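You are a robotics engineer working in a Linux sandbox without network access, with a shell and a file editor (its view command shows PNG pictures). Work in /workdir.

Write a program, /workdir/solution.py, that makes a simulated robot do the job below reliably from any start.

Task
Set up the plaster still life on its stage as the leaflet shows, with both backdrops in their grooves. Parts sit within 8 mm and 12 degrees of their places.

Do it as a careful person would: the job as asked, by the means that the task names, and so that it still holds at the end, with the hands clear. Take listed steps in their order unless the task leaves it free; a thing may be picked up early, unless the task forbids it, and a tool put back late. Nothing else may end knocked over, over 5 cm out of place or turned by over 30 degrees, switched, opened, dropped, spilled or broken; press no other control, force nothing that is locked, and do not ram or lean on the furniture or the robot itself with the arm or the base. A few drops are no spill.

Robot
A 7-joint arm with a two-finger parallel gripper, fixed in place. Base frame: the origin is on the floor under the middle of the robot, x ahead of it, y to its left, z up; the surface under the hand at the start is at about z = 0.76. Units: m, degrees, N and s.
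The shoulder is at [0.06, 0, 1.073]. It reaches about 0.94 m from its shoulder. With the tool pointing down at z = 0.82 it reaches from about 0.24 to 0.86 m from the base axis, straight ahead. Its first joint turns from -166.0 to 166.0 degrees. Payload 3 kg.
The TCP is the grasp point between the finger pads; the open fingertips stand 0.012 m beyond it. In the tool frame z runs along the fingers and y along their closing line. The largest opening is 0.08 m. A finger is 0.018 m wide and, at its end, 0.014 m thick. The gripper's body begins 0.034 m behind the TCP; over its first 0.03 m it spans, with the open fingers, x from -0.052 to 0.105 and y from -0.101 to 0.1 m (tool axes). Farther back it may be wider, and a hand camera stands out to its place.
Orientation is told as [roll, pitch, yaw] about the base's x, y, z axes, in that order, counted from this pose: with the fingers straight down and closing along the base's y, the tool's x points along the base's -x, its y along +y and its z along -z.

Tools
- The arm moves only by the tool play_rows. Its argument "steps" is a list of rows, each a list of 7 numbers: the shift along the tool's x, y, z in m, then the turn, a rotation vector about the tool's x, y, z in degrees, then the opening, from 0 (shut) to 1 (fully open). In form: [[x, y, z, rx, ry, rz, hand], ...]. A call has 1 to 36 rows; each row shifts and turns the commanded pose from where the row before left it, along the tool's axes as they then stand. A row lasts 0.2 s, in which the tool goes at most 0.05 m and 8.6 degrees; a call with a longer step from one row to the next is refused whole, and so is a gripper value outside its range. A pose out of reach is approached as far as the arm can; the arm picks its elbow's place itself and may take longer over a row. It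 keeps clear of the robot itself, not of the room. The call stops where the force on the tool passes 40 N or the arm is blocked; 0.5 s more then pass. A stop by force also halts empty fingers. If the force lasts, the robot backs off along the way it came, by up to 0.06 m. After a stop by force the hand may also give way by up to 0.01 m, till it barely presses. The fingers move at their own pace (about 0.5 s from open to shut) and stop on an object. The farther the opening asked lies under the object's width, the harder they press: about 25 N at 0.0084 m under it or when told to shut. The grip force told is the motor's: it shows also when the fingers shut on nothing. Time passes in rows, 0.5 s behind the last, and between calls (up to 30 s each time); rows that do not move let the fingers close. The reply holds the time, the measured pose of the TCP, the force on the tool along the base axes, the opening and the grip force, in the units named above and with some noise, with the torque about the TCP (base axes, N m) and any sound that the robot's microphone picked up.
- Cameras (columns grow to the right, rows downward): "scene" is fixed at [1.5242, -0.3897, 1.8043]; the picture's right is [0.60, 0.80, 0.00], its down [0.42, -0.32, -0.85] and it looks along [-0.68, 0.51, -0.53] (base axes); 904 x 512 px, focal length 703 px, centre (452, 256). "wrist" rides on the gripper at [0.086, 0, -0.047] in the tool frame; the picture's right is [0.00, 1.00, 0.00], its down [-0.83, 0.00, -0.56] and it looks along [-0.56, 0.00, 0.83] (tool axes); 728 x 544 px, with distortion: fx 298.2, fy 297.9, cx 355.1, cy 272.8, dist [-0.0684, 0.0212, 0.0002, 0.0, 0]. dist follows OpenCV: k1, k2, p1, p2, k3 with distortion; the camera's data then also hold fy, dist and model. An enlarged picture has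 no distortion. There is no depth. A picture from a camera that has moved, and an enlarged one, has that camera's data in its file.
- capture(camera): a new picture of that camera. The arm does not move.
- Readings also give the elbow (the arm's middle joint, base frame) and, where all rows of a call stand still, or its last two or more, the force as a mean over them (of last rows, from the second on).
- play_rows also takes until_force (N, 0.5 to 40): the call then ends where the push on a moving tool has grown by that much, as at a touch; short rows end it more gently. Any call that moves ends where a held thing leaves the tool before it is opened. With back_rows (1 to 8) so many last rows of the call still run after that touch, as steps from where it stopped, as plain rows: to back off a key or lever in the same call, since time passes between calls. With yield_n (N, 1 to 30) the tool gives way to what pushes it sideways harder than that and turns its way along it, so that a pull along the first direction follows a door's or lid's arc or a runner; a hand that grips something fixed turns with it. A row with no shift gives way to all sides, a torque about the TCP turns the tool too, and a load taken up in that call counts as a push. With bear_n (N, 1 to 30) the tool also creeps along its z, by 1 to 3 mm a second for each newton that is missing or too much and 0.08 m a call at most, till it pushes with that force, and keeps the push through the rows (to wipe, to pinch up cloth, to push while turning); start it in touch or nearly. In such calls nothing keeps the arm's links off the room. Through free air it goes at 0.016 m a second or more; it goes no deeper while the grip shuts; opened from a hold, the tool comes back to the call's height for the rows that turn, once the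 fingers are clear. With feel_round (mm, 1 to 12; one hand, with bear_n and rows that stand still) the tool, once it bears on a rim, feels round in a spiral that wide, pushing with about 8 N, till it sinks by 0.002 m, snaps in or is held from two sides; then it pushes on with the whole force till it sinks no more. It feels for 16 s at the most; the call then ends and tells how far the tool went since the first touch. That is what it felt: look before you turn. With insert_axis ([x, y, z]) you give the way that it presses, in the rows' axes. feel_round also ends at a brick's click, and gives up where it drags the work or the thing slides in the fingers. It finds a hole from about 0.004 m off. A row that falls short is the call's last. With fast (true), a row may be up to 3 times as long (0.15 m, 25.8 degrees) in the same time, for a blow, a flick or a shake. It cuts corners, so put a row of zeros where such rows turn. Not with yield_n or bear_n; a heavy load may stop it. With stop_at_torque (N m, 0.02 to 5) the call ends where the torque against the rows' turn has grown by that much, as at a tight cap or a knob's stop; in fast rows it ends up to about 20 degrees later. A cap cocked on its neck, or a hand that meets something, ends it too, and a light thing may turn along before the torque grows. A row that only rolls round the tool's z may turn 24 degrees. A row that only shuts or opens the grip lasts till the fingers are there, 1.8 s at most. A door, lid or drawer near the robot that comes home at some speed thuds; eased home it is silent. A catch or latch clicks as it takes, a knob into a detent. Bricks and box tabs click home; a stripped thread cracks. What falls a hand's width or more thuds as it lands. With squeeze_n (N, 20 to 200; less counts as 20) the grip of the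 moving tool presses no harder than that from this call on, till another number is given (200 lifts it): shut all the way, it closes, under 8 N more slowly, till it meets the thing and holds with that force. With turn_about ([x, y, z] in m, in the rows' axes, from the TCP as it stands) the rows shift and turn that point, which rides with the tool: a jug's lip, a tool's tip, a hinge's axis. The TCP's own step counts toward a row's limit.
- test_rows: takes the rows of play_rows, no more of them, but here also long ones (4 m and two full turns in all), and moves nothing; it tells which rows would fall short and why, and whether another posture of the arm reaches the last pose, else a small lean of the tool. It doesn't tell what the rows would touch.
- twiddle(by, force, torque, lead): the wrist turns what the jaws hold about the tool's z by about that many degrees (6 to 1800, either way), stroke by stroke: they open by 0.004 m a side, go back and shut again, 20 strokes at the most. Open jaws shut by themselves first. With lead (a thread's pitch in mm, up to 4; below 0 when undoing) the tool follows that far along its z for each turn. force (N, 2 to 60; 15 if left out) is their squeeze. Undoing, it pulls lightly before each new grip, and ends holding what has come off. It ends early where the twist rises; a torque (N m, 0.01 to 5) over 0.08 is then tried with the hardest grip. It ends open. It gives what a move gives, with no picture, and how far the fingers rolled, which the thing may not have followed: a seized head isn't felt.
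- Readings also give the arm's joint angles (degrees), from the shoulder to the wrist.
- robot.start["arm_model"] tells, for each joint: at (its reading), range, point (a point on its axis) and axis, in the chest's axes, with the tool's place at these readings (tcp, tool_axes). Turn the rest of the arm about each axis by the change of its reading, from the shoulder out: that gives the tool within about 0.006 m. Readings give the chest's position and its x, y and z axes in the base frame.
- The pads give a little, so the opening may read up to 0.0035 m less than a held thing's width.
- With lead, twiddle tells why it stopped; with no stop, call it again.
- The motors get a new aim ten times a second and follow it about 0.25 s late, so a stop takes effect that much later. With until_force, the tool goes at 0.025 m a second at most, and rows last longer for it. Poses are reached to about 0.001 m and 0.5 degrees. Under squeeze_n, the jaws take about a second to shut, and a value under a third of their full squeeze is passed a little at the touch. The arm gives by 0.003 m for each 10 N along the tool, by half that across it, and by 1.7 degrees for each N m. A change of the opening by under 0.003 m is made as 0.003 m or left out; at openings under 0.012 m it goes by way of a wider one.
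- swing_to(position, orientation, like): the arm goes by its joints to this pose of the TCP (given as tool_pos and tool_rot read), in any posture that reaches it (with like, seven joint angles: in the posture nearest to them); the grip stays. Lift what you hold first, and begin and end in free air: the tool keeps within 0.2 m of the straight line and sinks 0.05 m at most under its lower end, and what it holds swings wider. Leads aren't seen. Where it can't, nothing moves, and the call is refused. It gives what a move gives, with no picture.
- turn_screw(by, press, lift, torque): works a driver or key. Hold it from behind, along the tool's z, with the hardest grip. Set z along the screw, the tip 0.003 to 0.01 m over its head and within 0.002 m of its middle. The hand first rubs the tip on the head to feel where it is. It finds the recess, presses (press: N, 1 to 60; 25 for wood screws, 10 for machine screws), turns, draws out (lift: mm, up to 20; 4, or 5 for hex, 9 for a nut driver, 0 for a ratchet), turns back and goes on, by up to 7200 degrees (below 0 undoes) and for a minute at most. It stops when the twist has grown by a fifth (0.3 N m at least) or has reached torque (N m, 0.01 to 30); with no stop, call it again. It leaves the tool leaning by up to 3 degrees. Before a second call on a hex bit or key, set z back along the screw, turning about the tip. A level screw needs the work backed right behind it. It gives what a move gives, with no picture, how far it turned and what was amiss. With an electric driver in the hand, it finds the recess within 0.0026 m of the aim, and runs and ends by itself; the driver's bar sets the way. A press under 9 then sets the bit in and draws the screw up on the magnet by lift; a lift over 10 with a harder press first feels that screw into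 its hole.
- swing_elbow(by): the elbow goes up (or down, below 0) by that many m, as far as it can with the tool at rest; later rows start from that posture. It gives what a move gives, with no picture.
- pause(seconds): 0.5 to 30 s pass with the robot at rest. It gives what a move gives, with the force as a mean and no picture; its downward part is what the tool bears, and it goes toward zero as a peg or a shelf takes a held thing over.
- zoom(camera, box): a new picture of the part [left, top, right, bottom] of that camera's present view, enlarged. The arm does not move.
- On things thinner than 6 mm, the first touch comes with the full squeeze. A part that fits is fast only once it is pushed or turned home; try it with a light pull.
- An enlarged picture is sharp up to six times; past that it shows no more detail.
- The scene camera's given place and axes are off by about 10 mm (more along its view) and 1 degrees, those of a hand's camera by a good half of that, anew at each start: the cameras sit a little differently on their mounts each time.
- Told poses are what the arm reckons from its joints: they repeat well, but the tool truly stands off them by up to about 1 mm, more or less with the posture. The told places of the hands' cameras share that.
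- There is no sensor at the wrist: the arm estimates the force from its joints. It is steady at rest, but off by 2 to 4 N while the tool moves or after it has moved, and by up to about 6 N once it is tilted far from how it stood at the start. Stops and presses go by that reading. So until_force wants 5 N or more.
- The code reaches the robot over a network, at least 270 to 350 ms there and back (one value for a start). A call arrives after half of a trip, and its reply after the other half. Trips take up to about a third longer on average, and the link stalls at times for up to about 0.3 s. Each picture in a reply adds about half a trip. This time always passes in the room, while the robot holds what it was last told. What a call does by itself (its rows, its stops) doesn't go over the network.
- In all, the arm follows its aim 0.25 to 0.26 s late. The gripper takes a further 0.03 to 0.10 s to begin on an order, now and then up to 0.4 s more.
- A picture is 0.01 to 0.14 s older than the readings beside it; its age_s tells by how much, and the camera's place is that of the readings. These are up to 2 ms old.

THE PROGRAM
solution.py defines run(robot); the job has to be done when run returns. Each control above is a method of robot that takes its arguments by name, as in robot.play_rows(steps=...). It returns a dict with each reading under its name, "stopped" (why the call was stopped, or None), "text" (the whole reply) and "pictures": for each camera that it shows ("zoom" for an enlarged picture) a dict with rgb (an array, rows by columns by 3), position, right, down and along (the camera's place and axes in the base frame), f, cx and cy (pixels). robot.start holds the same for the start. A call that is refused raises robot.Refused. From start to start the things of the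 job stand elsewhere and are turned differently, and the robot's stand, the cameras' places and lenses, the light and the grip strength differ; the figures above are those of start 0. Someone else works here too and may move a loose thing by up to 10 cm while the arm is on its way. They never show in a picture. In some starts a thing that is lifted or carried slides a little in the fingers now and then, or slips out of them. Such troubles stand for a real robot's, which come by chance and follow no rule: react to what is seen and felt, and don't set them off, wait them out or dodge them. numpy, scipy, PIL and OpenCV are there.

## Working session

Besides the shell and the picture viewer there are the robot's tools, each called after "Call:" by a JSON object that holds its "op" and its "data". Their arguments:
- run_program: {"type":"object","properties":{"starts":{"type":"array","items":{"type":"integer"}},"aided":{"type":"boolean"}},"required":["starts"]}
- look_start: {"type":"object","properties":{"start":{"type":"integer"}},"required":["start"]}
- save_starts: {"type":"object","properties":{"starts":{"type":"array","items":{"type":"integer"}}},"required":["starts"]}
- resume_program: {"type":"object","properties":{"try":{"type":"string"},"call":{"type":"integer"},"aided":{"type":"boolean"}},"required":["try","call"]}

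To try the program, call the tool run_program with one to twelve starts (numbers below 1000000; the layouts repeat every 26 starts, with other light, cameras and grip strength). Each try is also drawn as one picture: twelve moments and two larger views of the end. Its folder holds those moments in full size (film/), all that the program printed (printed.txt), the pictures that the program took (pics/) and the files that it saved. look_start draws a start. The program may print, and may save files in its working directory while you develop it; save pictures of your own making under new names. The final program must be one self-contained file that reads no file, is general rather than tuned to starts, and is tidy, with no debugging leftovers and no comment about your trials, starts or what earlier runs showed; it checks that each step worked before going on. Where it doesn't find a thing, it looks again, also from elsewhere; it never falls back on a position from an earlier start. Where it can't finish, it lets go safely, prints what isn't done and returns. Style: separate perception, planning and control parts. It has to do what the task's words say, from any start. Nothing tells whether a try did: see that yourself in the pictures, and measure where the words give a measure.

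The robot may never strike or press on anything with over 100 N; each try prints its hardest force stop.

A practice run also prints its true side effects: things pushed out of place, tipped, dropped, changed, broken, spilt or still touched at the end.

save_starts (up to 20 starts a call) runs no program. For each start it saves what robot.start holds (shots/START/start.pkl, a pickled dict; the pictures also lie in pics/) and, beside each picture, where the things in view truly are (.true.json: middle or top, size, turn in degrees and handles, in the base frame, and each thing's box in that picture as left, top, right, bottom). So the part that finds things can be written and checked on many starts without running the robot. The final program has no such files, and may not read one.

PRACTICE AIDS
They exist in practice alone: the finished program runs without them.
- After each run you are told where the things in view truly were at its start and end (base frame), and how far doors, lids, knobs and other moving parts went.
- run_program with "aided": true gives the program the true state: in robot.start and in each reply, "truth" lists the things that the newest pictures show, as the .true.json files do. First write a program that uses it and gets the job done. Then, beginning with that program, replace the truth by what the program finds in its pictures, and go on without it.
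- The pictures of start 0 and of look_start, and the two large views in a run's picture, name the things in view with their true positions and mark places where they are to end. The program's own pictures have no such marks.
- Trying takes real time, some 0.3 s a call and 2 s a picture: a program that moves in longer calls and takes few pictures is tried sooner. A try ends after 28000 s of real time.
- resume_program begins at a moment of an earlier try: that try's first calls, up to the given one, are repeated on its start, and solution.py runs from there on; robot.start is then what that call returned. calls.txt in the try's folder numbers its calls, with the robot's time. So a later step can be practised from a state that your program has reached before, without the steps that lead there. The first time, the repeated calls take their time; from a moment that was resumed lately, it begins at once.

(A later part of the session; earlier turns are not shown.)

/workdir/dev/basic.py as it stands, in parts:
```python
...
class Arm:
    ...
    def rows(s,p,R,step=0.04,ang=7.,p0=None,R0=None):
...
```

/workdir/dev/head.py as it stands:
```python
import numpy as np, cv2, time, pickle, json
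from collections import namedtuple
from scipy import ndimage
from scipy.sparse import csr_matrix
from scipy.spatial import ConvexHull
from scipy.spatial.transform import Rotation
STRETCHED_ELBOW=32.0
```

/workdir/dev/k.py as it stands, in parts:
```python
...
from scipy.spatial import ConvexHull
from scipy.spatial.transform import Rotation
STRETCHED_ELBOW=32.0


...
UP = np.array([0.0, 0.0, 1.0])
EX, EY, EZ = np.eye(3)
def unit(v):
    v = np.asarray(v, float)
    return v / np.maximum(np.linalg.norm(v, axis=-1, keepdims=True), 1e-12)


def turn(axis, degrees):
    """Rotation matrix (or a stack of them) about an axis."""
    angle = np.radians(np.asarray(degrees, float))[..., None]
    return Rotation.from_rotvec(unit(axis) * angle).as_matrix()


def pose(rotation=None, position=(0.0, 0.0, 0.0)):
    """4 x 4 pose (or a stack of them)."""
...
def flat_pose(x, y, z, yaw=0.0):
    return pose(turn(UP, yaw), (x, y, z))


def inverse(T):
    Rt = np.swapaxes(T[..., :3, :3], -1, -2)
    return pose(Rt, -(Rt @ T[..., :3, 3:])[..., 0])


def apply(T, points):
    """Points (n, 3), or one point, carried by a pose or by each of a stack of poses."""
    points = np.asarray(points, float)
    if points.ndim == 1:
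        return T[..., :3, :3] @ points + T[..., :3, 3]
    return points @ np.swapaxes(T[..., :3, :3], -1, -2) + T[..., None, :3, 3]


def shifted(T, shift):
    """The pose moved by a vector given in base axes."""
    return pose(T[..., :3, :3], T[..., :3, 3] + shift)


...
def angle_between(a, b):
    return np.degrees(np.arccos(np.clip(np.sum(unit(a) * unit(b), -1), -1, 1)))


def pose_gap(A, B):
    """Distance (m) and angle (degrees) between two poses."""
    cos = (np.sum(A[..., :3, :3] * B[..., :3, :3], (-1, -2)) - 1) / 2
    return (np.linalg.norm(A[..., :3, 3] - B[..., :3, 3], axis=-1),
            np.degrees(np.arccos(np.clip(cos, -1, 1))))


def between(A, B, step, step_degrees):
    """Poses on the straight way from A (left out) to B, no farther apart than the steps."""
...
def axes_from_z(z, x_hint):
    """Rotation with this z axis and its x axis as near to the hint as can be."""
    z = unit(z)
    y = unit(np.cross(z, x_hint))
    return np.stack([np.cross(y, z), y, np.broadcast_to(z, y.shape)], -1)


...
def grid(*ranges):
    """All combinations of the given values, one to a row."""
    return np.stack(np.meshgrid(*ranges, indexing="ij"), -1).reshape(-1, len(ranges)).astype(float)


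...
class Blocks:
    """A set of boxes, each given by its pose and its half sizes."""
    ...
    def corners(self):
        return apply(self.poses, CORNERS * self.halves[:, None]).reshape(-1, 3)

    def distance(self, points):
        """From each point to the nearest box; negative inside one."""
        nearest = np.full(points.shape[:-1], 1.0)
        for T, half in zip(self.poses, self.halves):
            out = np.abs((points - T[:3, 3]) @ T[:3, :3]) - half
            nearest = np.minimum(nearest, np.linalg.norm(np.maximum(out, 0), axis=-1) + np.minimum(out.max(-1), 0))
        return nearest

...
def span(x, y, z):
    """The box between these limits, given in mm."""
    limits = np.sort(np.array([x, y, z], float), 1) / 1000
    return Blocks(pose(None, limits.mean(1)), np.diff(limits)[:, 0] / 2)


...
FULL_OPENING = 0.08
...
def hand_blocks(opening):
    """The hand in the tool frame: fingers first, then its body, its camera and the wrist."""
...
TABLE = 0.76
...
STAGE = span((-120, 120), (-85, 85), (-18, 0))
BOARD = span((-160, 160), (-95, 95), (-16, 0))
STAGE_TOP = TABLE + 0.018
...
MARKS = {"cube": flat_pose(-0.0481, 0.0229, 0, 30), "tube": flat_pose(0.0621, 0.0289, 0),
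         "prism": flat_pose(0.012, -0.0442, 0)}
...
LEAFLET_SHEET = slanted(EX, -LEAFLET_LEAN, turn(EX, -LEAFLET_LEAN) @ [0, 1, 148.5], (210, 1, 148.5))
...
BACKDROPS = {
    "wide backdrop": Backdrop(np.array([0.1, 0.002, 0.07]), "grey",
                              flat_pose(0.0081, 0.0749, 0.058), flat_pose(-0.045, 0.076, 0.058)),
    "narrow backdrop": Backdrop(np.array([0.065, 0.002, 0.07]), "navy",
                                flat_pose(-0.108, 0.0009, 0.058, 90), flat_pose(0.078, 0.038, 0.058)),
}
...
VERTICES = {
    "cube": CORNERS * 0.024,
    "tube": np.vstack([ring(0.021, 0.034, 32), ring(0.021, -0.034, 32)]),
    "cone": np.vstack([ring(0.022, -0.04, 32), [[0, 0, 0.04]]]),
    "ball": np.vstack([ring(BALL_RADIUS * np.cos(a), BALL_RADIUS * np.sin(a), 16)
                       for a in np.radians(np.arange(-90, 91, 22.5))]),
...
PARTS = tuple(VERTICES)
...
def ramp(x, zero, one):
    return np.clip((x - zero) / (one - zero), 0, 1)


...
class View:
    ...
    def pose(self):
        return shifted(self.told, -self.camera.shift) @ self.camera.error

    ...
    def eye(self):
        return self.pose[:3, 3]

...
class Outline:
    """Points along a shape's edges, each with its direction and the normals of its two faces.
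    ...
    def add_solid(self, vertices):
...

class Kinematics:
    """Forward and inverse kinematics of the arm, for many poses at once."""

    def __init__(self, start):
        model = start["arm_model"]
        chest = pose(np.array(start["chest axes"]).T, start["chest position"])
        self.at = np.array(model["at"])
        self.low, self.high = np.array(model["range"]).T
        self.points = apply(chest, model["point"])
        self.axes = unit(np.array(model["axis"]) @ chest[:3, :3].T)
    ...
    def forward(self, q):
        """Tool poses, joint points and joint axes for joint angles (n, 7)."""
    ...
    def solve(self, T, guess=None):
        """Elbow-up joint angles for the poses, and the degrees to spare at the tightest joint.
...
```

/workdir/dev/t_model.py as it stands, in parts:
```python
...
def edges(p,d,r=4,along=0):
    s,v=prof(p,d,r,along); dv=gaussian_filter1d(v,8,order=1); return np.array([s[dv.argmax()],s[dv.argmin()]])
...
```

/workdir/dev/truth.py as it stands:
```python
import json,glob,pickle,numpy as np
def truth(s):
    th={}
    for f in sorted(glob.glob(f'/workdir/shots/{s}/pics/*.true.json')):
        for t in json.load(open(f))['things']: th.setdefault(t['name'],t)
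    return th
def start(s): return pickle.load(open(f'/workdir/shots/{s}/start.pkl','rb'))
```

View /workdir/dev/s.png

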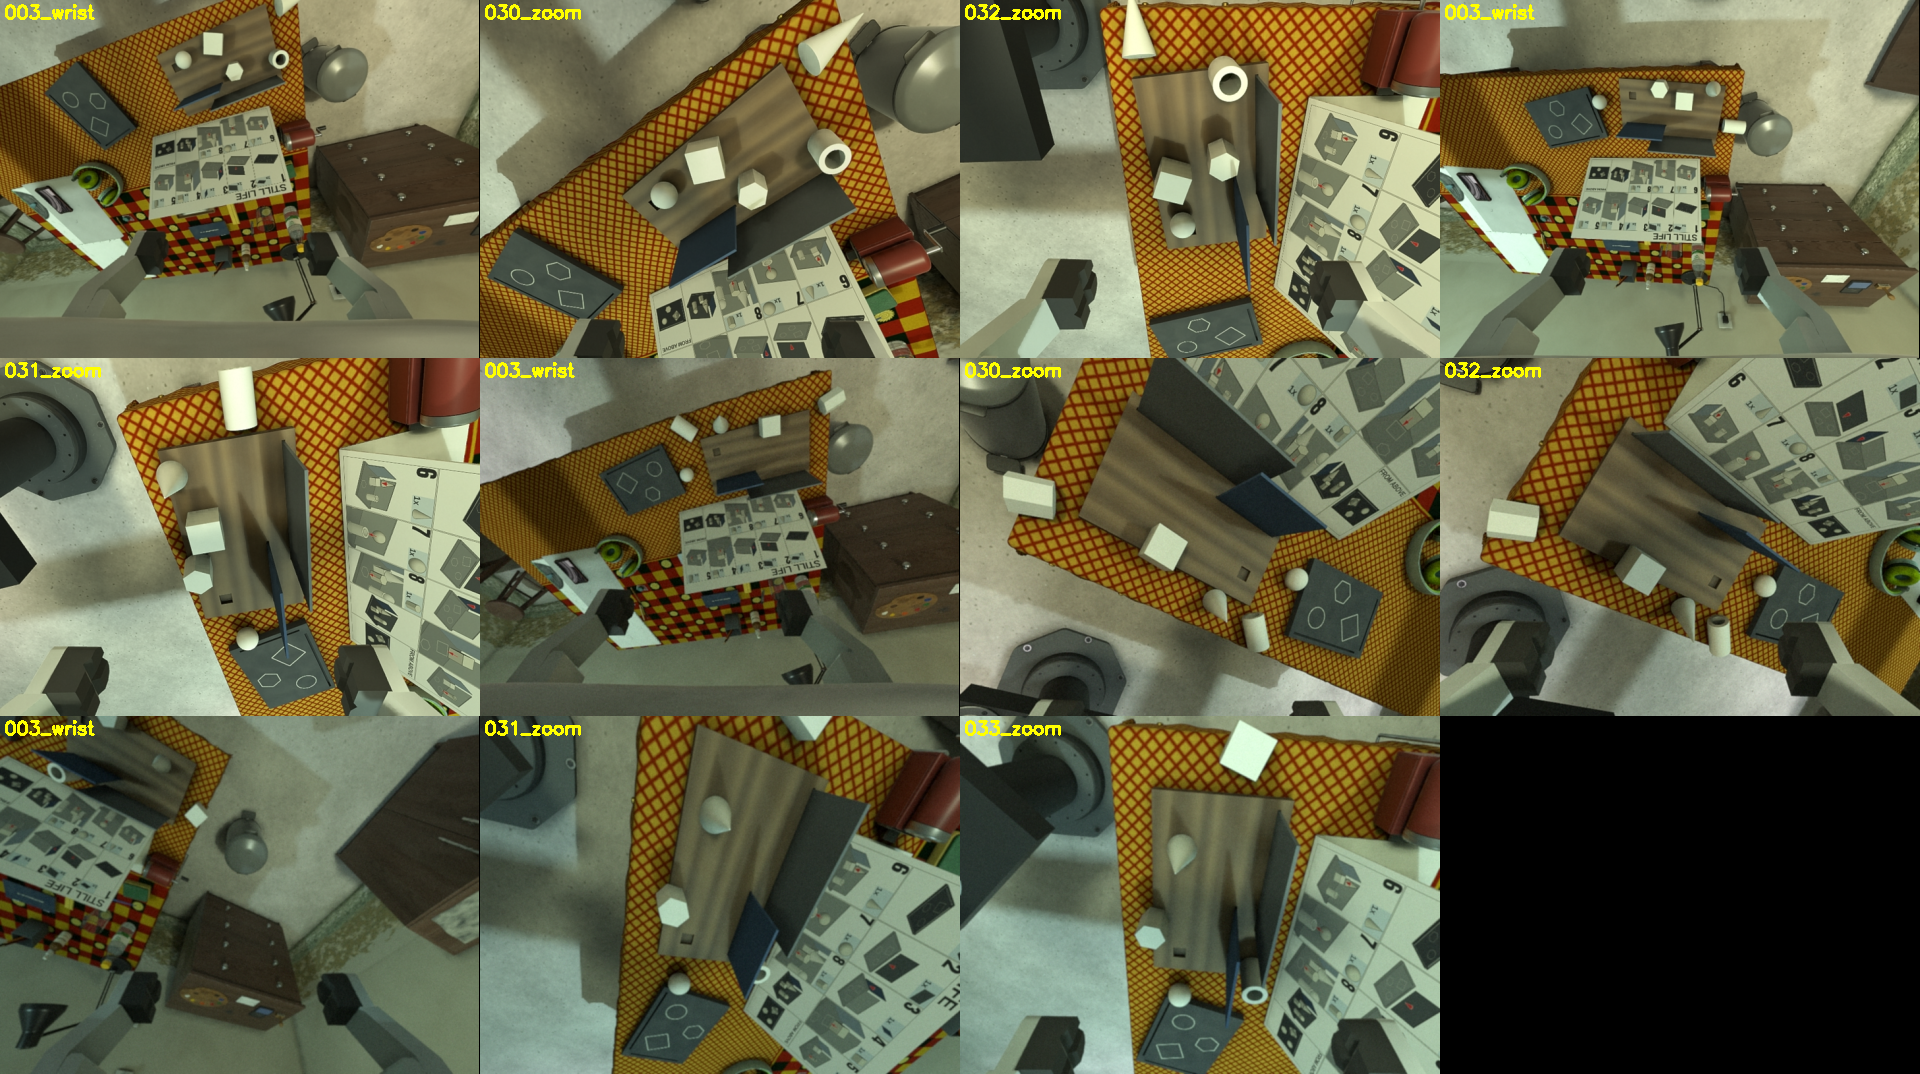

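```bash
cd /workdir && python3 - <<'EOF'
import re
p='src/40_kinematics.py'; s=open(p).read()
s=s.replace('''class Kinematics:
''','''STRETCHED_ELBOW = 32.0


class Kinematics:
''')
open(p,'w').write(s)
s=open('dev/head.py').read().replace('STRETCHED_ELBOW=32.0\n','')
open('dev/head.py','w').write(s)
EOF
cat > src/45_room.py <<'EOF'


# ======================================================================================
# Planning: room to move
# ======================================================================================

FAR = 0.04


class Shape:
    """A body for clearance checks: boxes that fill it, and points along its edges."""

    def __init__(self, blocks=Blocks(), points=()):
        self.blocks, self.points = blocks, np.reshape(points, (-1, 3))

    def __add__(self, other):
        return Shape(self.blocks + other.blocks, np.vstack([self.points, other.points]))

    def moved(self, T):
        return Shape(self.blocks.moved(T), apply(T, self.points))

    def clearance(self, T, world):
        """The gap to the world with this body at each of the poses; FAR at the most."""
        low, high = self.points.min(0) - FAR, self.points.max(0) + FAR
        gaps = [np.zeros(0)]
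        for first in range(0, len(T), 200):
            poses = T[first:first + 200]
            local = apply(inverse(poses), world.points)
            near = np.all((local > low) & (local < high), -1)
            gap = np.full(near.shape, FAR)
            gap[near] = self.blocks.distance(local[near])
            gaps.append(np.minimum(gap.min(1, initial=FAR), world.blocks.distance(apply(poses, self.points)).min(1)))
        return np.concatenate(gaps)


def edge_points(vertices):
    return np.vstack([vertices, Outline(None, 0.008).add_solid(vertices).rows[:, :3]])


def boxy_shape(blocks):
    return Shape(blocks, np.vstack([edge_points(corners) for corners in blocks.corners().reshape(-1, 8, 3)]))


def hand_shape(opening):
    blocks = hand_blocks(opening)
    return Shape(blocks, blocks.corners())


PART_CORES = {"cube": span((-24, 24), (-24, 24), (-24, 24)), "tube": span((-16, 16), (-16, 16), (-34, 34)),
              "cone": span((-9, 9), (-9, 9), (-40, 0)), "ball": span((-14, 14), (-14, 14), (-14, 14)),
              "prism": span((-15, 15), (-18, 18), (-26, 26))}
SHAPES = {"stage": boxy_shape(STAGE), "board": boxy_shape(BOARD), "leaflet": boxy_shape(LEAFLET_SHEET),
          **{name: boxy_shape(Blocks(np.eye(4), backdrop.half)) for name, backdrop in BACKDROPS.items()},
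          **{name: Shape(PART_CORES[name], edge_points(VERTICES[name])) for name in PARTS}}
TABLE_TOP = Shape(span((-3000, 3000), (-3000, 3000), (0, TABLE * 1000)))
ARM_RADIUS = 0.062


def arm_clearance(kinematics, q, world):
    """The gap between the world and the wrist and forearm, for joint angles (n, 7)."""
    T, joints, _ = kinematics.forward(q)
    elbow, wrist = joints[:, 3], joints[:, 5]
    centres = [apply(T, [0, 0, -0.2]), apply(T, [0, 0, -0.24])]
    centres = np.stack(centres + [wrist + share * (elbow - wrist) for share in (0, 0.15, 0.3, 0.5)], 1)
    return world.blocks.distance(centres).min(1) - ARM_RADIUS


class Scene:
    """Where the things are, as last seen."""

    def __init__(self):
        self.poses = {}
        self.clutter = Shape()

    def world(self, without=()):
        return sum((SHAPES[name].moved(T) for name, T in self.poses.items() if name not in without), TABLE_TOP)

    def screens(self, without=()):
        """The boxes that hide other things."""
        return self.world(("stage", "board") + tuple(without)).blocks[1:]
EOF
cat > src/50_grasps.py <<'EOF'


# ======================================================================================
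# Planning: grasps
# ======================================================================================

DOWN = np.diag([-1.0, 1.0, -1.0])

# A grasp is the tool's pose in the thing's frame. Its pads touch where the thing is `width` thick;
# `span` is the most that the thing measures between the fingers.
Grasp = namedtuple("Grasp", "tool width span cost")


def pinch(point, tilt, back=0.0, spin=0.0):
    """The tool closing along y on a point, from above but tilted about y, and drawn back a little."""
    return pose(turn(UP, spin) @ turn(EY, tilt) @ DOWN, point) @ pose(None, (0, 0, -back))


def cone_width(height):
    return 0.022 - 0.55 * height


def make_grasps():
    tilts = range(-70, 71, 10)
    grasps = {
        "cube": [Grasp(pinch((0, 0, 0), tilt, back), 0.048, 0.048, 40 * back)
                 for tilt in range(-40, 41, 10) for back in (0.008, 0.014)],
        "tube": [Grasp(pinch((0, 0, z), tilt), 0.042, 0.042, cost)
                 for tilt in tilts for z, cost in ((0.018, 0.0), (0.027, 0.6))],
        "prism": [Grasp(pinch((0, 0, z), tilt, spin=spin), width, width, cost + extra)
                  for tilt in tilts for z, cost in ((0.01, 0.0), (0.019, 0.6))
                  for spin, width, extra in ((0, 0.0416, 0.0), (90, 0.048, 1.5))],
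        "cone": [Grasp(pinch((0, 0, z), tilt), cone_width(z - 0.012), cone_width(z - 0.016), cost)
                 for tilt in tilts for z, cost in ((-0.004, 0.0), (0.014, 0.5))],
        "ball": [Grasp(pinch((0, 0, 0), 0, back), 0.044, 0.044, 100 * back) for back in (0.002, 0.006)],
    }
    for name, backdrop in BACKDROPS.items():
        half_x, half_y, half_z = backdrop.half
        grasps[name] = [Grasp(pinch((x, 0, half_z - depth), tilt), 2 * half_y, 2 * half_y, 25 * abs(x) + cost)
                        for x in np.linspace(-1, 1, 9) * (half_x - 0.016) for tilt in range(-50, 51, 10)
                        for depth, cost in ((0.018, 0.0), (0.011, 0.7))]
    return grasps


def make_symmetries():
    """The turns that leave each thing looking the same."""
    def spins(step):
        return turn(UP, np.arange(0, 360, step))

    def with_flips(rotations):
        return np.concatenate([rotations, rotations @ turn(EX, 180)])

    leans = [turn(EX, a) @ turn(EY, b) for a in (-20, 0, 20) for b in range(-45, 46, 15)]
    rotations = {"cube": Rotation.create_group("O").as_matrix(), "tube": with_flips(spins(10)), "cone": spins(10),
                 "ball": np.concatenate([spins(10) @ lean for lean in leans]), "prism": with_flips(spins(60)),
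                 **{name: spins(180) for name in BACKDROPS}}
    return {name: pose(R) for name, R in rotations.items()}


GRASPS = make_grasps()
SYMMETRIES = make_symmetries()

FINGER_ROOM = 0.007
RELEASE_ROOM = 0.004
LEAST_GAP = 0.0025
LEAST_SPARE = 6.0
STEEPEST_TILT = 68.0
HOVER = 0.06


def way_out(T):
    """Upward, but between the open fingers."""
    y = T[..., :3, 1]
    return unit(UP - y[..., 2:] * y)


def tilt_of(T):
    return angle_between(T[..., :3, 2], -UP)


class Planner:
    """Chooses grasps, camera poses and routes that the arm can reach without touching anything."""

    def __init__(self, kinematics, scene):
        self.kinematics, self.scene = kinematics, scene

    def rate(self, T, opening, world, thing=None):
        """The cost (infinite if impossible) of lowering the open hand to each pose; and the joint angles."""
        cost, q = np.full(len(T), np.inf), np.zeros((len(T), 7))
        hand = hand_shape(opening)
        k = np.flatnonzero(tilt_of(T) < STEEPEST_TILT)
        if len(k):
            k = k[hand.clearance(T[k], world) > LEAST_GAP]
        if not len(k):
            return cost, q
        q[k], spare = self.kinematics.solve(T[k])
        spare = np.minimum(spare, self.kinematics.solve(shifted(T[k], HOVER * UP), q[k])[1])
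        way = [shifted(T[k], height * way_out(T[k])) for height in np.linspace(0, HOVER, 4)]
        gap = np.min([hand.clearance(poses, world) for poses in way] + [arm_clearance(self.kinematics, q[k], world)], 0)
        own = FAR if thing is None else np.min([hand.clearance(poses, thing) for poses in way], 0)
        cost[k] = (8 * ramp(gap, 0.014, 0.0) ** 2 + 6 * ramp(spare, 35, 0) ** 2 + (tilt_of(T[k]) / 40) ** 2
                   + 3 * ramp(own, RELEASE_ROOM, 0.0) + 10 * ramp(hand.clearance(T[k], self.scene.clutter), 0.01, -0.02))
        cost[k[(gap < LEAST_GAP) | (spare < LEAST_SPARE) | (own < 0.0015)]] = np.inf
        return cost, q

    def stances(self, name, T, grasp, room, world):
        """The tool's poses for one grasp on a thing at T, with their costs and joint angles."""
        tools = T @ SYMMETRIES[name] @ grasp.tool
        return (tools, *self.rate(tools, grasp.span + 2 * room, world, SHAPES[name].moved(T)))
EOF
cat > dev/mk.sh <<'EOF'
cd /workdir; cat dev/head.py src/[1-8]*.py > dev/k.py
EOF
sh dev/mk.sh; cat > dev/t_place.py <<'EOF'
from truth import *; from k import *
import sys
n2=MARKS['cube'][:3,1]
for s in [int(a) for a in sys.argv[1:]] or range(26):
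    th=truth(s); K=Kinematics(start(s)); t=th['still-life stage']; S=flat_pose(*t['centre'][:2],STAGE_TOP,t['yaw'])
    sc=Scene(); sc.poses['stage']=S; P=Planner(K,sc); o='%2d '%s; t0=time.time()
    goals={n:S@b.on_stage for n,b in BACKDROPS.items()}
    goals['cube']=S@MARKS['cube']@pose(None,(0,0,.024)); goals['tube']=S@MARKS['tube']@pose(None,(0,0,.034))
    goals['cone']=S@MARKS['cube']@pose(None,(0,0,.088)); goals['ball']=S@MARKS['tube']@pose(None,(0,0,.0857)); goals['prism']=S@MARKS['prism']@pose(None,(0,0,.026))
    for n,G in goals.items():
        W=sc.world(); best=(np.inf,)
        Gs=G@pose(None,(0,-.066,0)) if n=='cube' else G
        for g in GRASPS[n]:
            T,c,q=P.stances(n,Gs,g,RELEASE_ROOM,W); i=np.argmin(c)
            if c[i]+g.cost<best[0]: best=(c[i]+g.cost,tilt_of(T[i]),q[i,3],hand_shape(g.span+.008).clearance(T[i:i+1],W)[0]*1000)
        o+='| %s '%n[:4]+('%.1f t%d e%d g%d '%best if len(best)>1 else 'NONE ')
        sc.poses[n]=G
    print(o,'%.0fs'%(time.time()-t0),flush=True)
EOF
cd dev; (python3 t_place.py 0 1 2 3 4 5 6 7 8 9 10 11 12 > a.txt &  python3 t_place.py 13 14 15 16 17 18 19 20 21 22 23 24 25 > b.txt; wait); cat a.txt b.txt
```

```text
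 0 | wide 1.9 t19 e57 g40 | narr 0.3 t19 e70 g40 | cube 0.6 t19 e98 g16 | tube 0.6 t29 e92 g17 | cone 4.1 t9 e63 g4 | ball 1.0 t14 e89 g11 | pris 0.6 t29 e108 g18  34s
 1 | wide 0.0 t0 e82 g40 | narr NONE | cube 0.6 t19 e62 g16 | tube 0.9 t0 e95 g11 | cone 3.6 t0 e51 g7 | ball 1.0 t14 e95 g11 | pris 0.6 t29 e71 g18  31s
 2 | wide 0.1 t9 e73 g40 | narr 2.1 t29 e56 g40 | cube 0.6 t19 e93 g16 | tube 0.6 t29 e103 g15 | cone 4.1 t9 e68 g4 | ball 1.0 t14 e100 g11 | pris 0.6 t29 e102 g18  30s
 3 | wide 1.6 t19 e59 g40 | narr 0.0 t0 e85 g31 | cube 0.6 t19 e73 g16 | tube 1.1 t39 e63 g16 | cone 2.1 t0 e63 g7 | ball 3.3 t45 e58 g8 | pris 0.6 t29 e66 g18  30s
 4 | wide 0.0 t0 e108 g40 | narr 0.0 t0 e66 g27 | cube 0.6 t20 e64 g16 | tube 0.9 t0 e107 g11 | cone 2.0 t0 e88 g7 | ball 1.0 t15 e98 g11 | pris 0.8 t9 e74 g12  33s
 5 | wide 0.0 t0 e80 g40 | narr 1.9 t29 e58 g13 | cube NONE | tube 0.9 t0 e77 g11 | cone 4.2 t9 e61 g4 | ball 1.3 t14 e62 g11 | pris NONE  36s
 6 | wide 0.0 t0 e109 g40 | narr 0.0 t0 e101 g31 | cube 0.6 t19 e133 g16 | tube 0.9 t0 e125 g11 | cone 2.0 t0 e109 g7 | ball 1.0 t14 e134 g11 | pris 0.8 t9 e123 g12  39s
 7 | wide 1.5 t19 e60 g40 | narr 0.0 t0 e86 g31 | cube 0.6 t19 e74 g16 | tube 1.0 t40 e63 g16 | cone 2.1 t0 e64 g7 | ball 3.3 t45 e59 g8 | pris 0.6 t29 e67 g18  34s
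 8 | wide 0.0 t0 e81 g40 | narr 0.0 t0 e113 g31 | cube 0.6 t19 e115 g16 | tube 0.6 t29 e103 g17 | cone 2.0 t0 e102 g7 | ball 1.0 t14 e94 g11 | pris 0.6 t29 e112 g18  32s
 9 | wide 0.0 t0 e91 g40 | narr 0.0 t0 e125 g31 | cube 0.6 t19 e110 g16 | tube 0.6 t29 e99 g17 | cone 2.0 t0 e112 g7 | ball 1.0 t14 e89 g11 | pris 0.6 t29 e103 g18  30s
10 | wide 1.9 t19 e57 g40 | narr 0.0 t0 e85 g31 | cube 0.6 t20 e81 g16 | tube 0.6 t29 e63 g17 | cone 2.0 t0 e65 g7 | ball 2.3 t29 e62 g8 | pris 0.6 t29 e77 g18  31s
11 | wide 0.0 t0 e131 g40 | narr 0.0 t0 e105 g27 | cube 0.6 t19 e91 g16 | tube 0.9 t0 e125 g11 | cone 2.0 t0 e116 g7 | ball 1.0 t14 e114 g11 | pris 0.6 t29 e81 g18  36s
12 | wide 0.1 t9 e67 g40 | narr 0.0 t0 e102 g31 | cube 0.6 t19 e99 g16 | tube 0.6 t29 e86 g17 | cone 2.0 t0 e88 g7 | ball 1.0 t14 e71 g11 | pris 0.6 t29 e96 g18  34s
13 | wide 2.4 t19 e57 g40 | narr 0.0 t0 e84 g31 | cube 0.6 t19 e86 g16 | tube 0.6 t29 e69 g17 | cone 2.0 t0 e65 g7 | ball 2.0 t29 e64 g9 | pris 0.6 t29 e84 g18  32s
14 | wide 0.0 t0 e105 g40 | narr 0.1 t9 e68 g19 | cube 0.6 t19 e63 g16 | tube 0.9 t0 e106 g11 | cone 2.0 t0 e83 g7 | ball 1.0 t14 e98 g11 | pris 0.8 t9 e70 g12  32s
15 | wide 0.0 t0 e129 g40 | narr 0.0 t0 e97 g27 | cube 0.6 t19 e104 g16 | tube 0.9 t0 e132 g11 | cone 2.0 t0 e113 g7 | ball 1.0 t14 e127 g11 | pris 0.6 t29 e103 g18  28s
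16 | wide 0.0 t0 e111 g40 | narr 0.0 t0 e69 g27 | cube 0.6 t19 e72 g16 | tube 0.9 t0 e111 g11 | cone 2.0 t0 e90 g7 | ball 1.0 t14 e103 g11 | pris 0.6 t29 e67 g18  28s
17 | wide 0.0 t0 e67 g40 | narr 0.0 t0 e110 g31 | cube 0.6 t19 e85 g16 | tube 0.6 t29 e72 g17 | cone 2.0 t0 e93 g7 | ball 1.9 t14 e57 g10 | pris 0.6 t29 e72 g18  33s
18 | wide 0.0 t0 e74 g40 | narr 6.1 t39 e45 g10 | cube NONE | tube 0.9 t0 e76 g11 | cone 5.4 t9 e53 g4 | ball 1.1 t14 e65 g11 | pris NONE  36s
19 | wide 1.0 t19 e60 g40 | narr 0.0 t0 e87 g31 | cube 1.2 t19 e55 g16 | tube 3.3 t40 e45 g16 | cone 2.2 t0 e62 g7 | ball 9.5 t45 e42 g3 | pris 0.8 t9 e66 g12  33s
20 | wide 0.1 t9 e67 g40 | narr 0.0 t0 e99 g31 | cube 0.6 t19 e106 g16 | tube 0.6 t29 e96 g17 | cone 2.0 t0 e88 g7 | ball 1.0 t14 e83 g11 | pris 0.6 t29 e106 g18  34s
21 | wide 0.1 t9 e71 g40 | narr 0.8 t19 e60 g40 | cube 0.6 t19 e98 g16 | tube 0.6 t29 e102 g17 | cone 2.9 t0 e55 g8 | ball 1.0 t14 e101 g11 | pris 0.6 t29 e108 g18  36s
22 | wide 0.0 t0 e118 g40 | narr 0.0 t0 e80 g27 | cube 0.6 t19 e92 g16 | tube 0.9 t0 e122 g11 | cone 2.0 t0 e99 g8 | ball 1.0 t14 e117 g11 | pris 0.6 t29 e92 g18  32s
23 | wide 0.0 t0 e135 g40 | narr 0.0 t0 e105 g27 | cube 0.6 t19 e104 g16 | tube 0.9 t0 e134 g11 | cone 2.0 t0 e119 g7 | ball 1.0 t14 e127 g11 | pris 0.6 t29 e101 g18  29s
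24 | wide 0.0 t0 e76 g40 | narr 0.0 t0 e113 g31 | cube 0.6 t19 e106 g16 | tube 0.6 t29 e94 g17 | cone 2.0 t0 e100 g7 | ball 1.0 t14 e82 g11 | pris 0.6 t29 e102 g18  36s
25 | wide 0.0 t0 e96 g40 | narr 0.9 t19 e59 g23 | cube 0.7 t19 e62 g16 | tube 0.9 t0 e102 g11 | cone 2.0 t0 e71 g7 | ball 1.0 t14 e97 g11 | pris 0.6 t29 e63 g18  32s
```

```bash
cd /workdir && python3 - <<'EOF'
p='src/50_grasps.py'; s=open(p).read()
i=s.index('FINGER_ROOM = 0.007')
open(p,'w').write(s[:i].rstrip()+'\n')
open('src/55_planner.py','w').write('''

# ======================================================================================
# Planning: stances, viewpoints and routes
# ======================================================================================

'''+s[i:].replace('HOVER = 0.06\n','HOVER = 0.06\nCRUISE_FLOOR = TABLE + 0.1\nCRUISE_GAP = 0.018\n')+'''
    def route(self, start, q_start, goal, q_goal, body, world):
        """The legs (up, across, down) of a free way for the body between two poses, or None."""
        share = np.linspace(0, 1, 40)[:, None]
        joints = q_start + share * (q_goal - q_start)
        direct = pose(self.kinematics.forward(joints)[0][:, :3, :3], (1 - share) * start[:3, 3] + share * goal[:3, 3])
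        direct[0], direct[-1] = start, goal
        lowest = apply(direct, body.points)[..., 2].min(1, keepdims=True)
        inward = unit((self.kinematics.shoulder - direct[:, :3, 3]) * [1, 1, 0])
        end_gaps = body.clearance(direct[[0, -1]], world) - 0.003
        end_spare = min(0.0, self.kinematics.solve(direct[[0, -1]], joints[[0, -1]])[1].min() - 3)
        choices = grid(np.arange(0, 0.24, 0.02), [0, 0.04, 0.1, -0.04], [0, 0.3])
        for extra, bow, pull in choices[np.argsort(np.abs(choices) @ [1, 0.7, 0.05])]:
            lift = np.maximum(CRUISE_FLOOR + extra - lowest, 0)
            across = shifted(direct, lift * UP + inward * (bow * np.sin(np.pi * share) + pull * lift))
            legs = [between(start, across[0], 0.01, 5), across, between(across[-1], goal, 0.01, 5)]
            path = np.concatenate(legs)
            from_ends = np.linalg.norm((path[:, None, :3, 3] - direct[[0, -1], :3, 3]) * [1, 1, 0.1], axis=2)
            if np.any(body.clearance(path, world) < np.minimum((end_gaps + 0.25 * from_ends).min(1), CRUISE_GAP)):
                continue
            guess = np.concatenate([[q_start] * len(legs[0]), joints, [q_goal] * len(legs[2])])
            q, spare = self.kinematics.solve(path, guess)
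            if spare.min() >= end_spare and arm_clearance(self.kinematics, q, world).min() > 0:
                return legs
        return None
''')
EOF
cat > src/60_arm.py <<'EOF'


# ======================================================================================
# Control: the arm
# ======================================================================================

ROWS_PER_CALL = 36
BRISK, STEADY, SLOW, CREEP = 0.036, 0.02, 0.008, 0.0012
DEGREES_PER_METRE = 220.0


class Setback(Exception):
    """A step did not go as planned."""


def tool_pose(reply):
    return pose(Rotation.from_euler("xyz", reply["tool_rot"], degrees=True).as_matrix() @ DOWN, reply["tool_pos"])


def paced(start, path, step):
    """Poses along the path, one for each row, that speed up to the step and slow down again."""
    path = np.concatenate([start[None], np.reshape(path, (-1, 4, 4))])
    distance, angle = pose_gap(path[:-1], path[1:])
    along = np.concatenate([[0], np.cumsum(np.maximum(distance, angle / DEGREES_PER_METRE) + 1e-9)])
    n = int(np.ceil(along[-1] / step)) + 2 * (along[-1] > SLOW)
    speeds = np.minimum(np.minimum(np.arange(1, n + 1), np.arange(n, 0, -1)), 2)
    marks = np.minimum(np.cumsum(speeds) / speeds.sum() * along[-1], along[-1])
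    return pose(Slerp(along, Rotation.from_matrix(path[:, :3, :3]))(marks).as_matrix(),
                np.stack([np.interp(marks, along, p) for p in path[:, :3, 3].T], 1))


class Arm:
    """Moves the tool through poses in the base frame, and keeps the latest readings."""

    def __init__(self, robot):
        self.robot = robot
        self.hand = 1.0
        self._note(robot.start)

    def _note(self, reply):
        self.reply = reply
        self.tool, self.joints = tool_pose(reply), np.array(reply["joint angles"], float)
        self.opening, self.force = reply["finger_gap"], np.array(reply["ft_force"], float)

    def play(self, poses, **options):
        """One row for each pose; gives the reason if the arm was stopped on the way."""
        steps = inverse(np.concatenate([self.tool[None], poses[:-1]])) @ poses
        turns = Rotation.from_matrix(steps[:, :3, :3]).as_rotvec(degrees=True)
        rows = np.column_stack([steps[:, :3, 3], turns, np.full(len(steps), self.hand)]).tolist()
        for first in range(0, len(rows), ROWS_PER_CALL):
            self._note(self.robot.play_rows(steps=rows[first:first + ROWS_PER_CALL], **options))
            if self.reply["stopped"]:
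                return self.reply["stopped"]
        return None

    def follow(self, legs, step, **options):
        """Goes along the legs of a way; gives the reason if it was stopped."""
        poses = [self.tool[None]]
        for leg in legs:
            poses.append(paced(poses[-1][-1], leg, step))
        return self.play(np.concatenate(poses[1:]), **options)

    def move(self, legs, step, **options):
        """Goes along a way that should be free."""
        stopped = self.follow(legs, step, **options)
        if stopped:
            raise Setback(f"the arm was stopped: {stopped}")

    def settle(self, T, distance=0.0003, angle=0.08):
        """Goes the last bit to a pose, till the readings agree with it."""
        for _ in range(4):
            if np.all(np.array(pose_gap(self.tool, T)) < [distance, angle]):
                return
            self.play(np.concatenate([paced(self.tool, T, SLOW), [T, T]]))

    def set_opening(self, opening, **options):
        self.hand = float(np.clip(opening / FULL_OPENING, 0, 1))
        self.play(np.array([self.tool] * 3), **options)
EOF
sed -i 's/import Rotation$/import Rotation, Slerp/' dev/head.py
cat > dev/x1.py <<'EOF'
np.set_printoptions(precision=2,suppress=True,linewidth=200)
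def rel(T,G):
    D=inverse(G)@T; return 'd%s r%s'%(D[:3,3]*1000,Rotation.from_matrix(D[:3,:3]).as_rotvec(degrees=True))
def run(robot):
    arm=Arm(robot); K=Kinematics(robot.start); sc=Scene(); P=Planner(K,sc)
    th={t['name']:t for t in robot.start['truth']}
    def look():
        r=robot.capture(camera='wrist'); th.update({t['name']:t for t in r['truth']}); return r
    def say(tag,G): print(tag,rel(arm.tool,G),'F',arm.force,'gap',arm.opening,arm.reply['grip_force'],arm.reply['stopped'],flush=True)
    t=th['still-life stage']; S=flat_pose(*t['centre'][:2],STAGE_TOP,t['yaw']); sc.poses['stage']=S
    for n,b in BACKDROPS.items(): sc.poses[n]=flat_pose(*th[n]['centre'],th[n]['yaw'])
    def goto(T,body,world):
        q,sp=K.solve(T); legs=P.route(arm.tool,arm.joints,T,q[0],body,world); arm.move(legs,BRISK)
    inward=unit((K.shoulder-S[:3,3])*[1,1,0])
    G=pose(axes_from_z(-UP-0.35*inward,inward),S[:3,3]+[0,0,0.03])
    goto(G,hand_shape(.08),sc.world()); say('arrive',G)
    for i in range(2): arm.play(np.array([arm.tool]*2)); say('zero',G)
    arm.settle(G); say('settled',G)
    arm.follow([shifted(G,[0,0,-.03])],CREEP,until_force=8); say('touch',G); print(arm.reply['text'])
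    for i in range(2): arm.play(np.array([arm.tool]*2)); say('zero',G)
    H=arm.tool
    arm.follow([shifted(H,[0,0,-.002])],CREEP); say('press',G)
    arm.play(np.array([arm.tool]*2)); say('zero',G)
    arm.follow([shifted(arm.tool,inward*.03)],.003); say('drag',G)
    arm.follow([shifted(arm.tool,[0,0,.1])],STEADY); look(); print(t,th['still-life stage'])
EOF
cat > dev/x.sh <<'EOF'
cd /workdir; sh dev/mk.sh; cat dev/k.py dev/$1 > solution.py
EOF
sh dev/x.sh x1.py
```

```text
(no output)
```

Call:
{"op": "run_program", "data": {"starts": [18], "aided": true}}

```text
start 18: the program ran to its end; ended at 30 s after 15 calls; force stops 0; side effects: none; picture: runs/008_start18/film.png
truly, at the start (base frame, m): still-life stage middle [0.48, 0.685, 0.769], turned -167.0 degrees; wide backdrop middle [0.082, 0.764, 0.834], turned 6.0 degrees; narrow backdrop middle [0.208, 0.739, 0.834], turned 6.0 degrees; plaster cube middle [0.141, 0.638, 0.8], turned 105.0 degrees; plaster tube middle [0.035, 0.687, 0.81], turned -1.0 degrees; plaster cone middle [0.021, 0.597, 0.816], turned -84.0 degrees; plaster ball middle [0.29, 0.681, 0.798], turned -173.0 degrees; plaster prism middle [0.101, 0.707, 0.802], turned 24.0 degrees; cast board middle [0.134, 0.693, 0.768], turned 6.0 degrees
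truly, at the end (base frame, m): still-life stage middle [0.531, 0.686, 0.769], turned -167.0 degrees; plaster cube middle [0.141, 0.638, 0.8], turned 105.0 degrees; plaster cone middle [0.021, 0.597, 0.816], turned -84.0 degrees; plaster ball middle [0.29, 0.681, 0.798], turned -173.0 degrees; plaster prism middle [0.101, 0.707, 0.802], turned 24.0 degrees; cast board middle [0.134, 0.693, 0.768], turned 6.0 degrees; still-life leaflet middle [0.218, 0.94, 0.893], turned 0.0 degrees; folding headphones middle [0.738, 0.968, 0.784], turned 0.0 degrees; eraser case lid middle [0.47, 1.047, 0.787], turned to -0.0 degrees (shut 0.0, open 120.0); plain ear cup middle [0.751, 0.93, 0.801], turned to 0.0 degrees (shut 0.0, open 95.0); eraser case middle [0.47, 1.05, 0.773], turned 0.0 degrees
truly, parts that move: eraser case lid turns from 0 (shut) to 120 (open) degrees: -0 at the start, -0 to -0 on the way, -0 at the end; plain ear cup turns from 0 (shut) to 95 (open) degrees: 0 at the start, 0 to 0 on the way, 0 at the end; keyed ear cup turns from 0 (shut) to 95 (open) degrees: 0 at the start, 0 to 0 on the way, 0 at the end
arrive d[-0.23 -0.07  0.19] r[-0.08 -0.01  0.07] F [-0.9 -1.6  0.3] gap 0.08 0.1 None
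zero d[-0.01  0.05  0.22] r[-0.08 -0.01  0.07] F [-0.8 -1.6  0.2] gap 0.08 0.1 None
zero d[-0.01  0.05  0.22] r[-0.08 -0.01  0.07] F [-0.9 -1.7  0.2] gap 0.08 0.0 None
settled d[-0.34  0.05 -0.73] r[-0.08 -0.01  0.07] F [-0.7 -2.4  0.3] gap 0.08 0.0 None
touch d[ 5.31 -0.52 14.35] r[-0.08 -0.01  0.07] F [-0.5 -1.9  0.7] gap 0.08 0.1 stopped in row 19: the force on the tool changed by as much as was asked; the commanded pose now lies on the row's line, as far along as the tool got
time_s: 18.0
tool_pos: [0.4803, 0.6845, 0.7927]
tool_rot: [0.1, -19.3, 58.4]
ft_force: [-0.5, -1.9, 0.7]
ft_torque: [0.17, 0.1, 0.03]
finger_gap: 0.08
grip_force: 0.1
joint angles: [56.7, 59.9, 2.2, 73.1, -3.4, 27.8, 1.9]
elbow: [0.23, 0.2649, 1.1601]
joints allow a turn about the tool's z of: [140.0, -230.0]
chest position: [-0.0001, 0.0002, 1.0731]
chest axes: [[1.0, 0.0, 0.0], [0.0, 1.0, 0.0], [0.0, 0.0, 1.0]]
stopped in row 19: the force on the tool changed by as much as was asked; the commanded pose now lies on the row's line, as far along as the tool got
zero d[ 5.18 -0.55 14.4 ] r[-0.08 -0.01  0.07] F [-0.4 -1.8  0.7] gap 0.08 0.1 None
zero d[ 5.18 -0.55 14.4 ] r[-0.08 -0.01  0.07] F [-0.3 -1.9  0.7] gap 0.08 0.0 None
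press d[ 5.08 -0.58 14.54] r[ 0.02 -0.11  0.07] F [-0.9 -2.6  3.7] gap 0.08 0.0 None
zero d[ 5.08 -0.58 14.54] r[ 0.02 -0.11  0.07] F [-0.9 -2.5  3.7] gap 0.08 0.0 None
drag d[33.72 -0.52  4.62] r[-0.01 -0.11 -0.03] F [1.8 0.7 5.2] gap 0.08 0.0 None
{'name': 'still-life stage', 'centre': [0.48, 0.685, 0.769], 'size': [0.24, 0.17, 0.018], 'yaw': -167.0, 'tilt': 0, 'foot_top_z': [0.76, 0.778]} {'name': 'still-life stage', 'centre': [0.531, 0.686, 0.769], 'size': [0.24, 0.17, 0.018], 'yaw': -167.0, 'tilt': 0, 'foot_top_z': [0.76, 0.778]}
```

View /workdir/runs/008_start18/film.png

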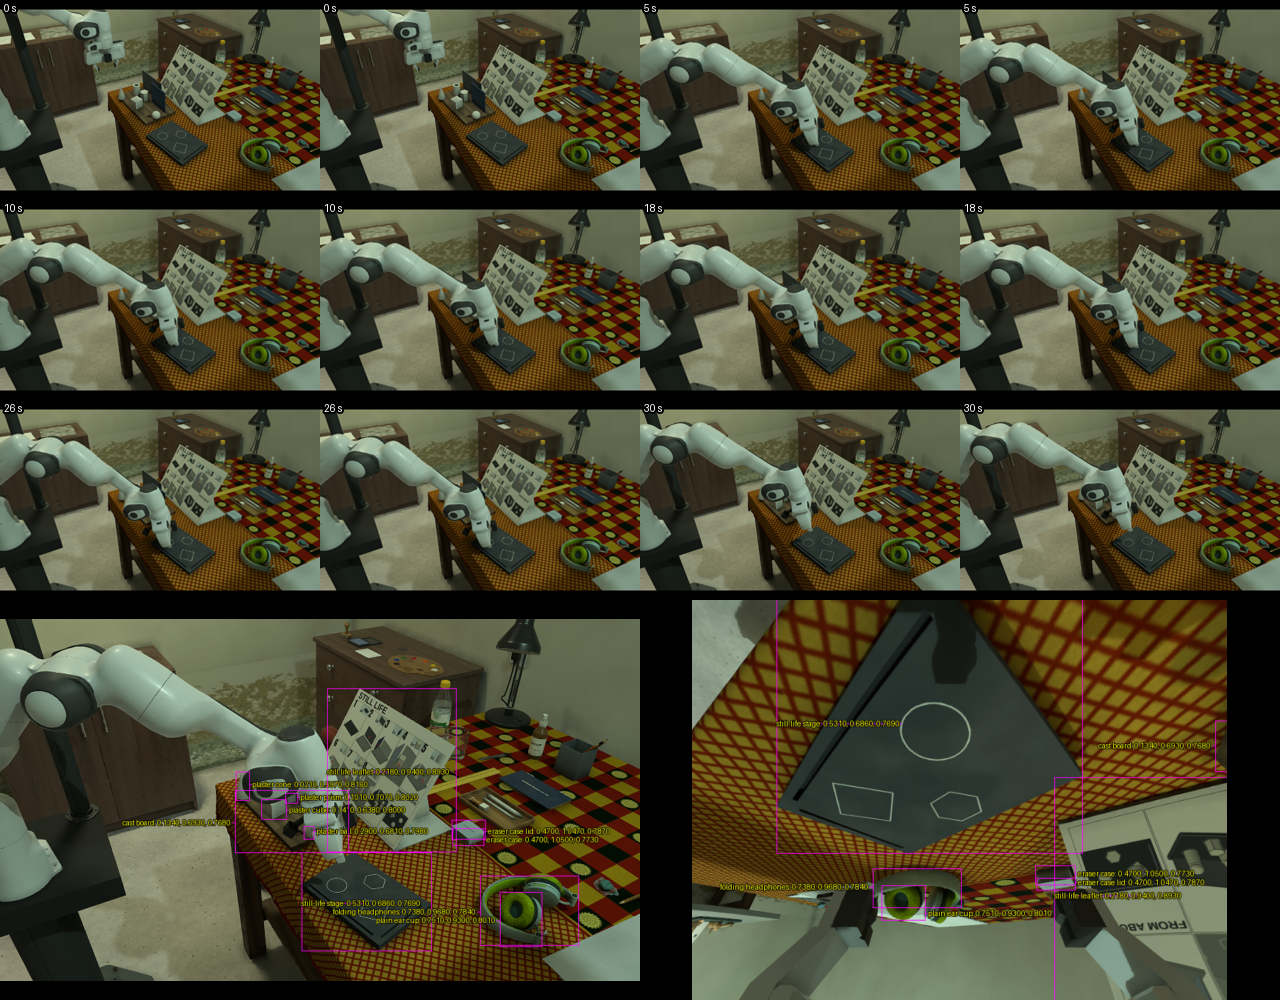

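```bash
cd /workdir && python3 - <<'EOF'
s=open('dev/x1.py').read()
i=s.index("    goto(G,hand_shape")
s=s[:i]+'''    goto(shifted(G,[0,0,.08]),hand_shape(.08),sc.world()); look(); print(th['still-life stage'])
    t=th['still-life stage']; G=shifted(G,np.append(np.array(t['centre'][:2])-S[:2,3],0))
    for press in (.003,.005,.007):
        arm.move([G],STEADY)
        arm.follow([shifted(G,[0,0,-.03])],CREEP,until_force=8)
        arm.follow([shifted(arm.tool,[0,0,-press])],CREEP); say('press',G)
        for i in range(3): arm.follow([shifted(arm.tool,inward*.01)],.003); say('drag',G)
        arm.follow([shifted(arm.tool,[0,0,.1])],STEADY); look(); t2=th['still-life stage']; print(t2['centre'],t2['yaw'])
        G=shifted(G,np.append(np.array(t2['centre'][:2])-t['centre'][:2],0)); t=t2
'''
open('dev/x1.py','w').write(s)
EOF
sh dev/x.sh x1.py
```

```text
(no output)
```

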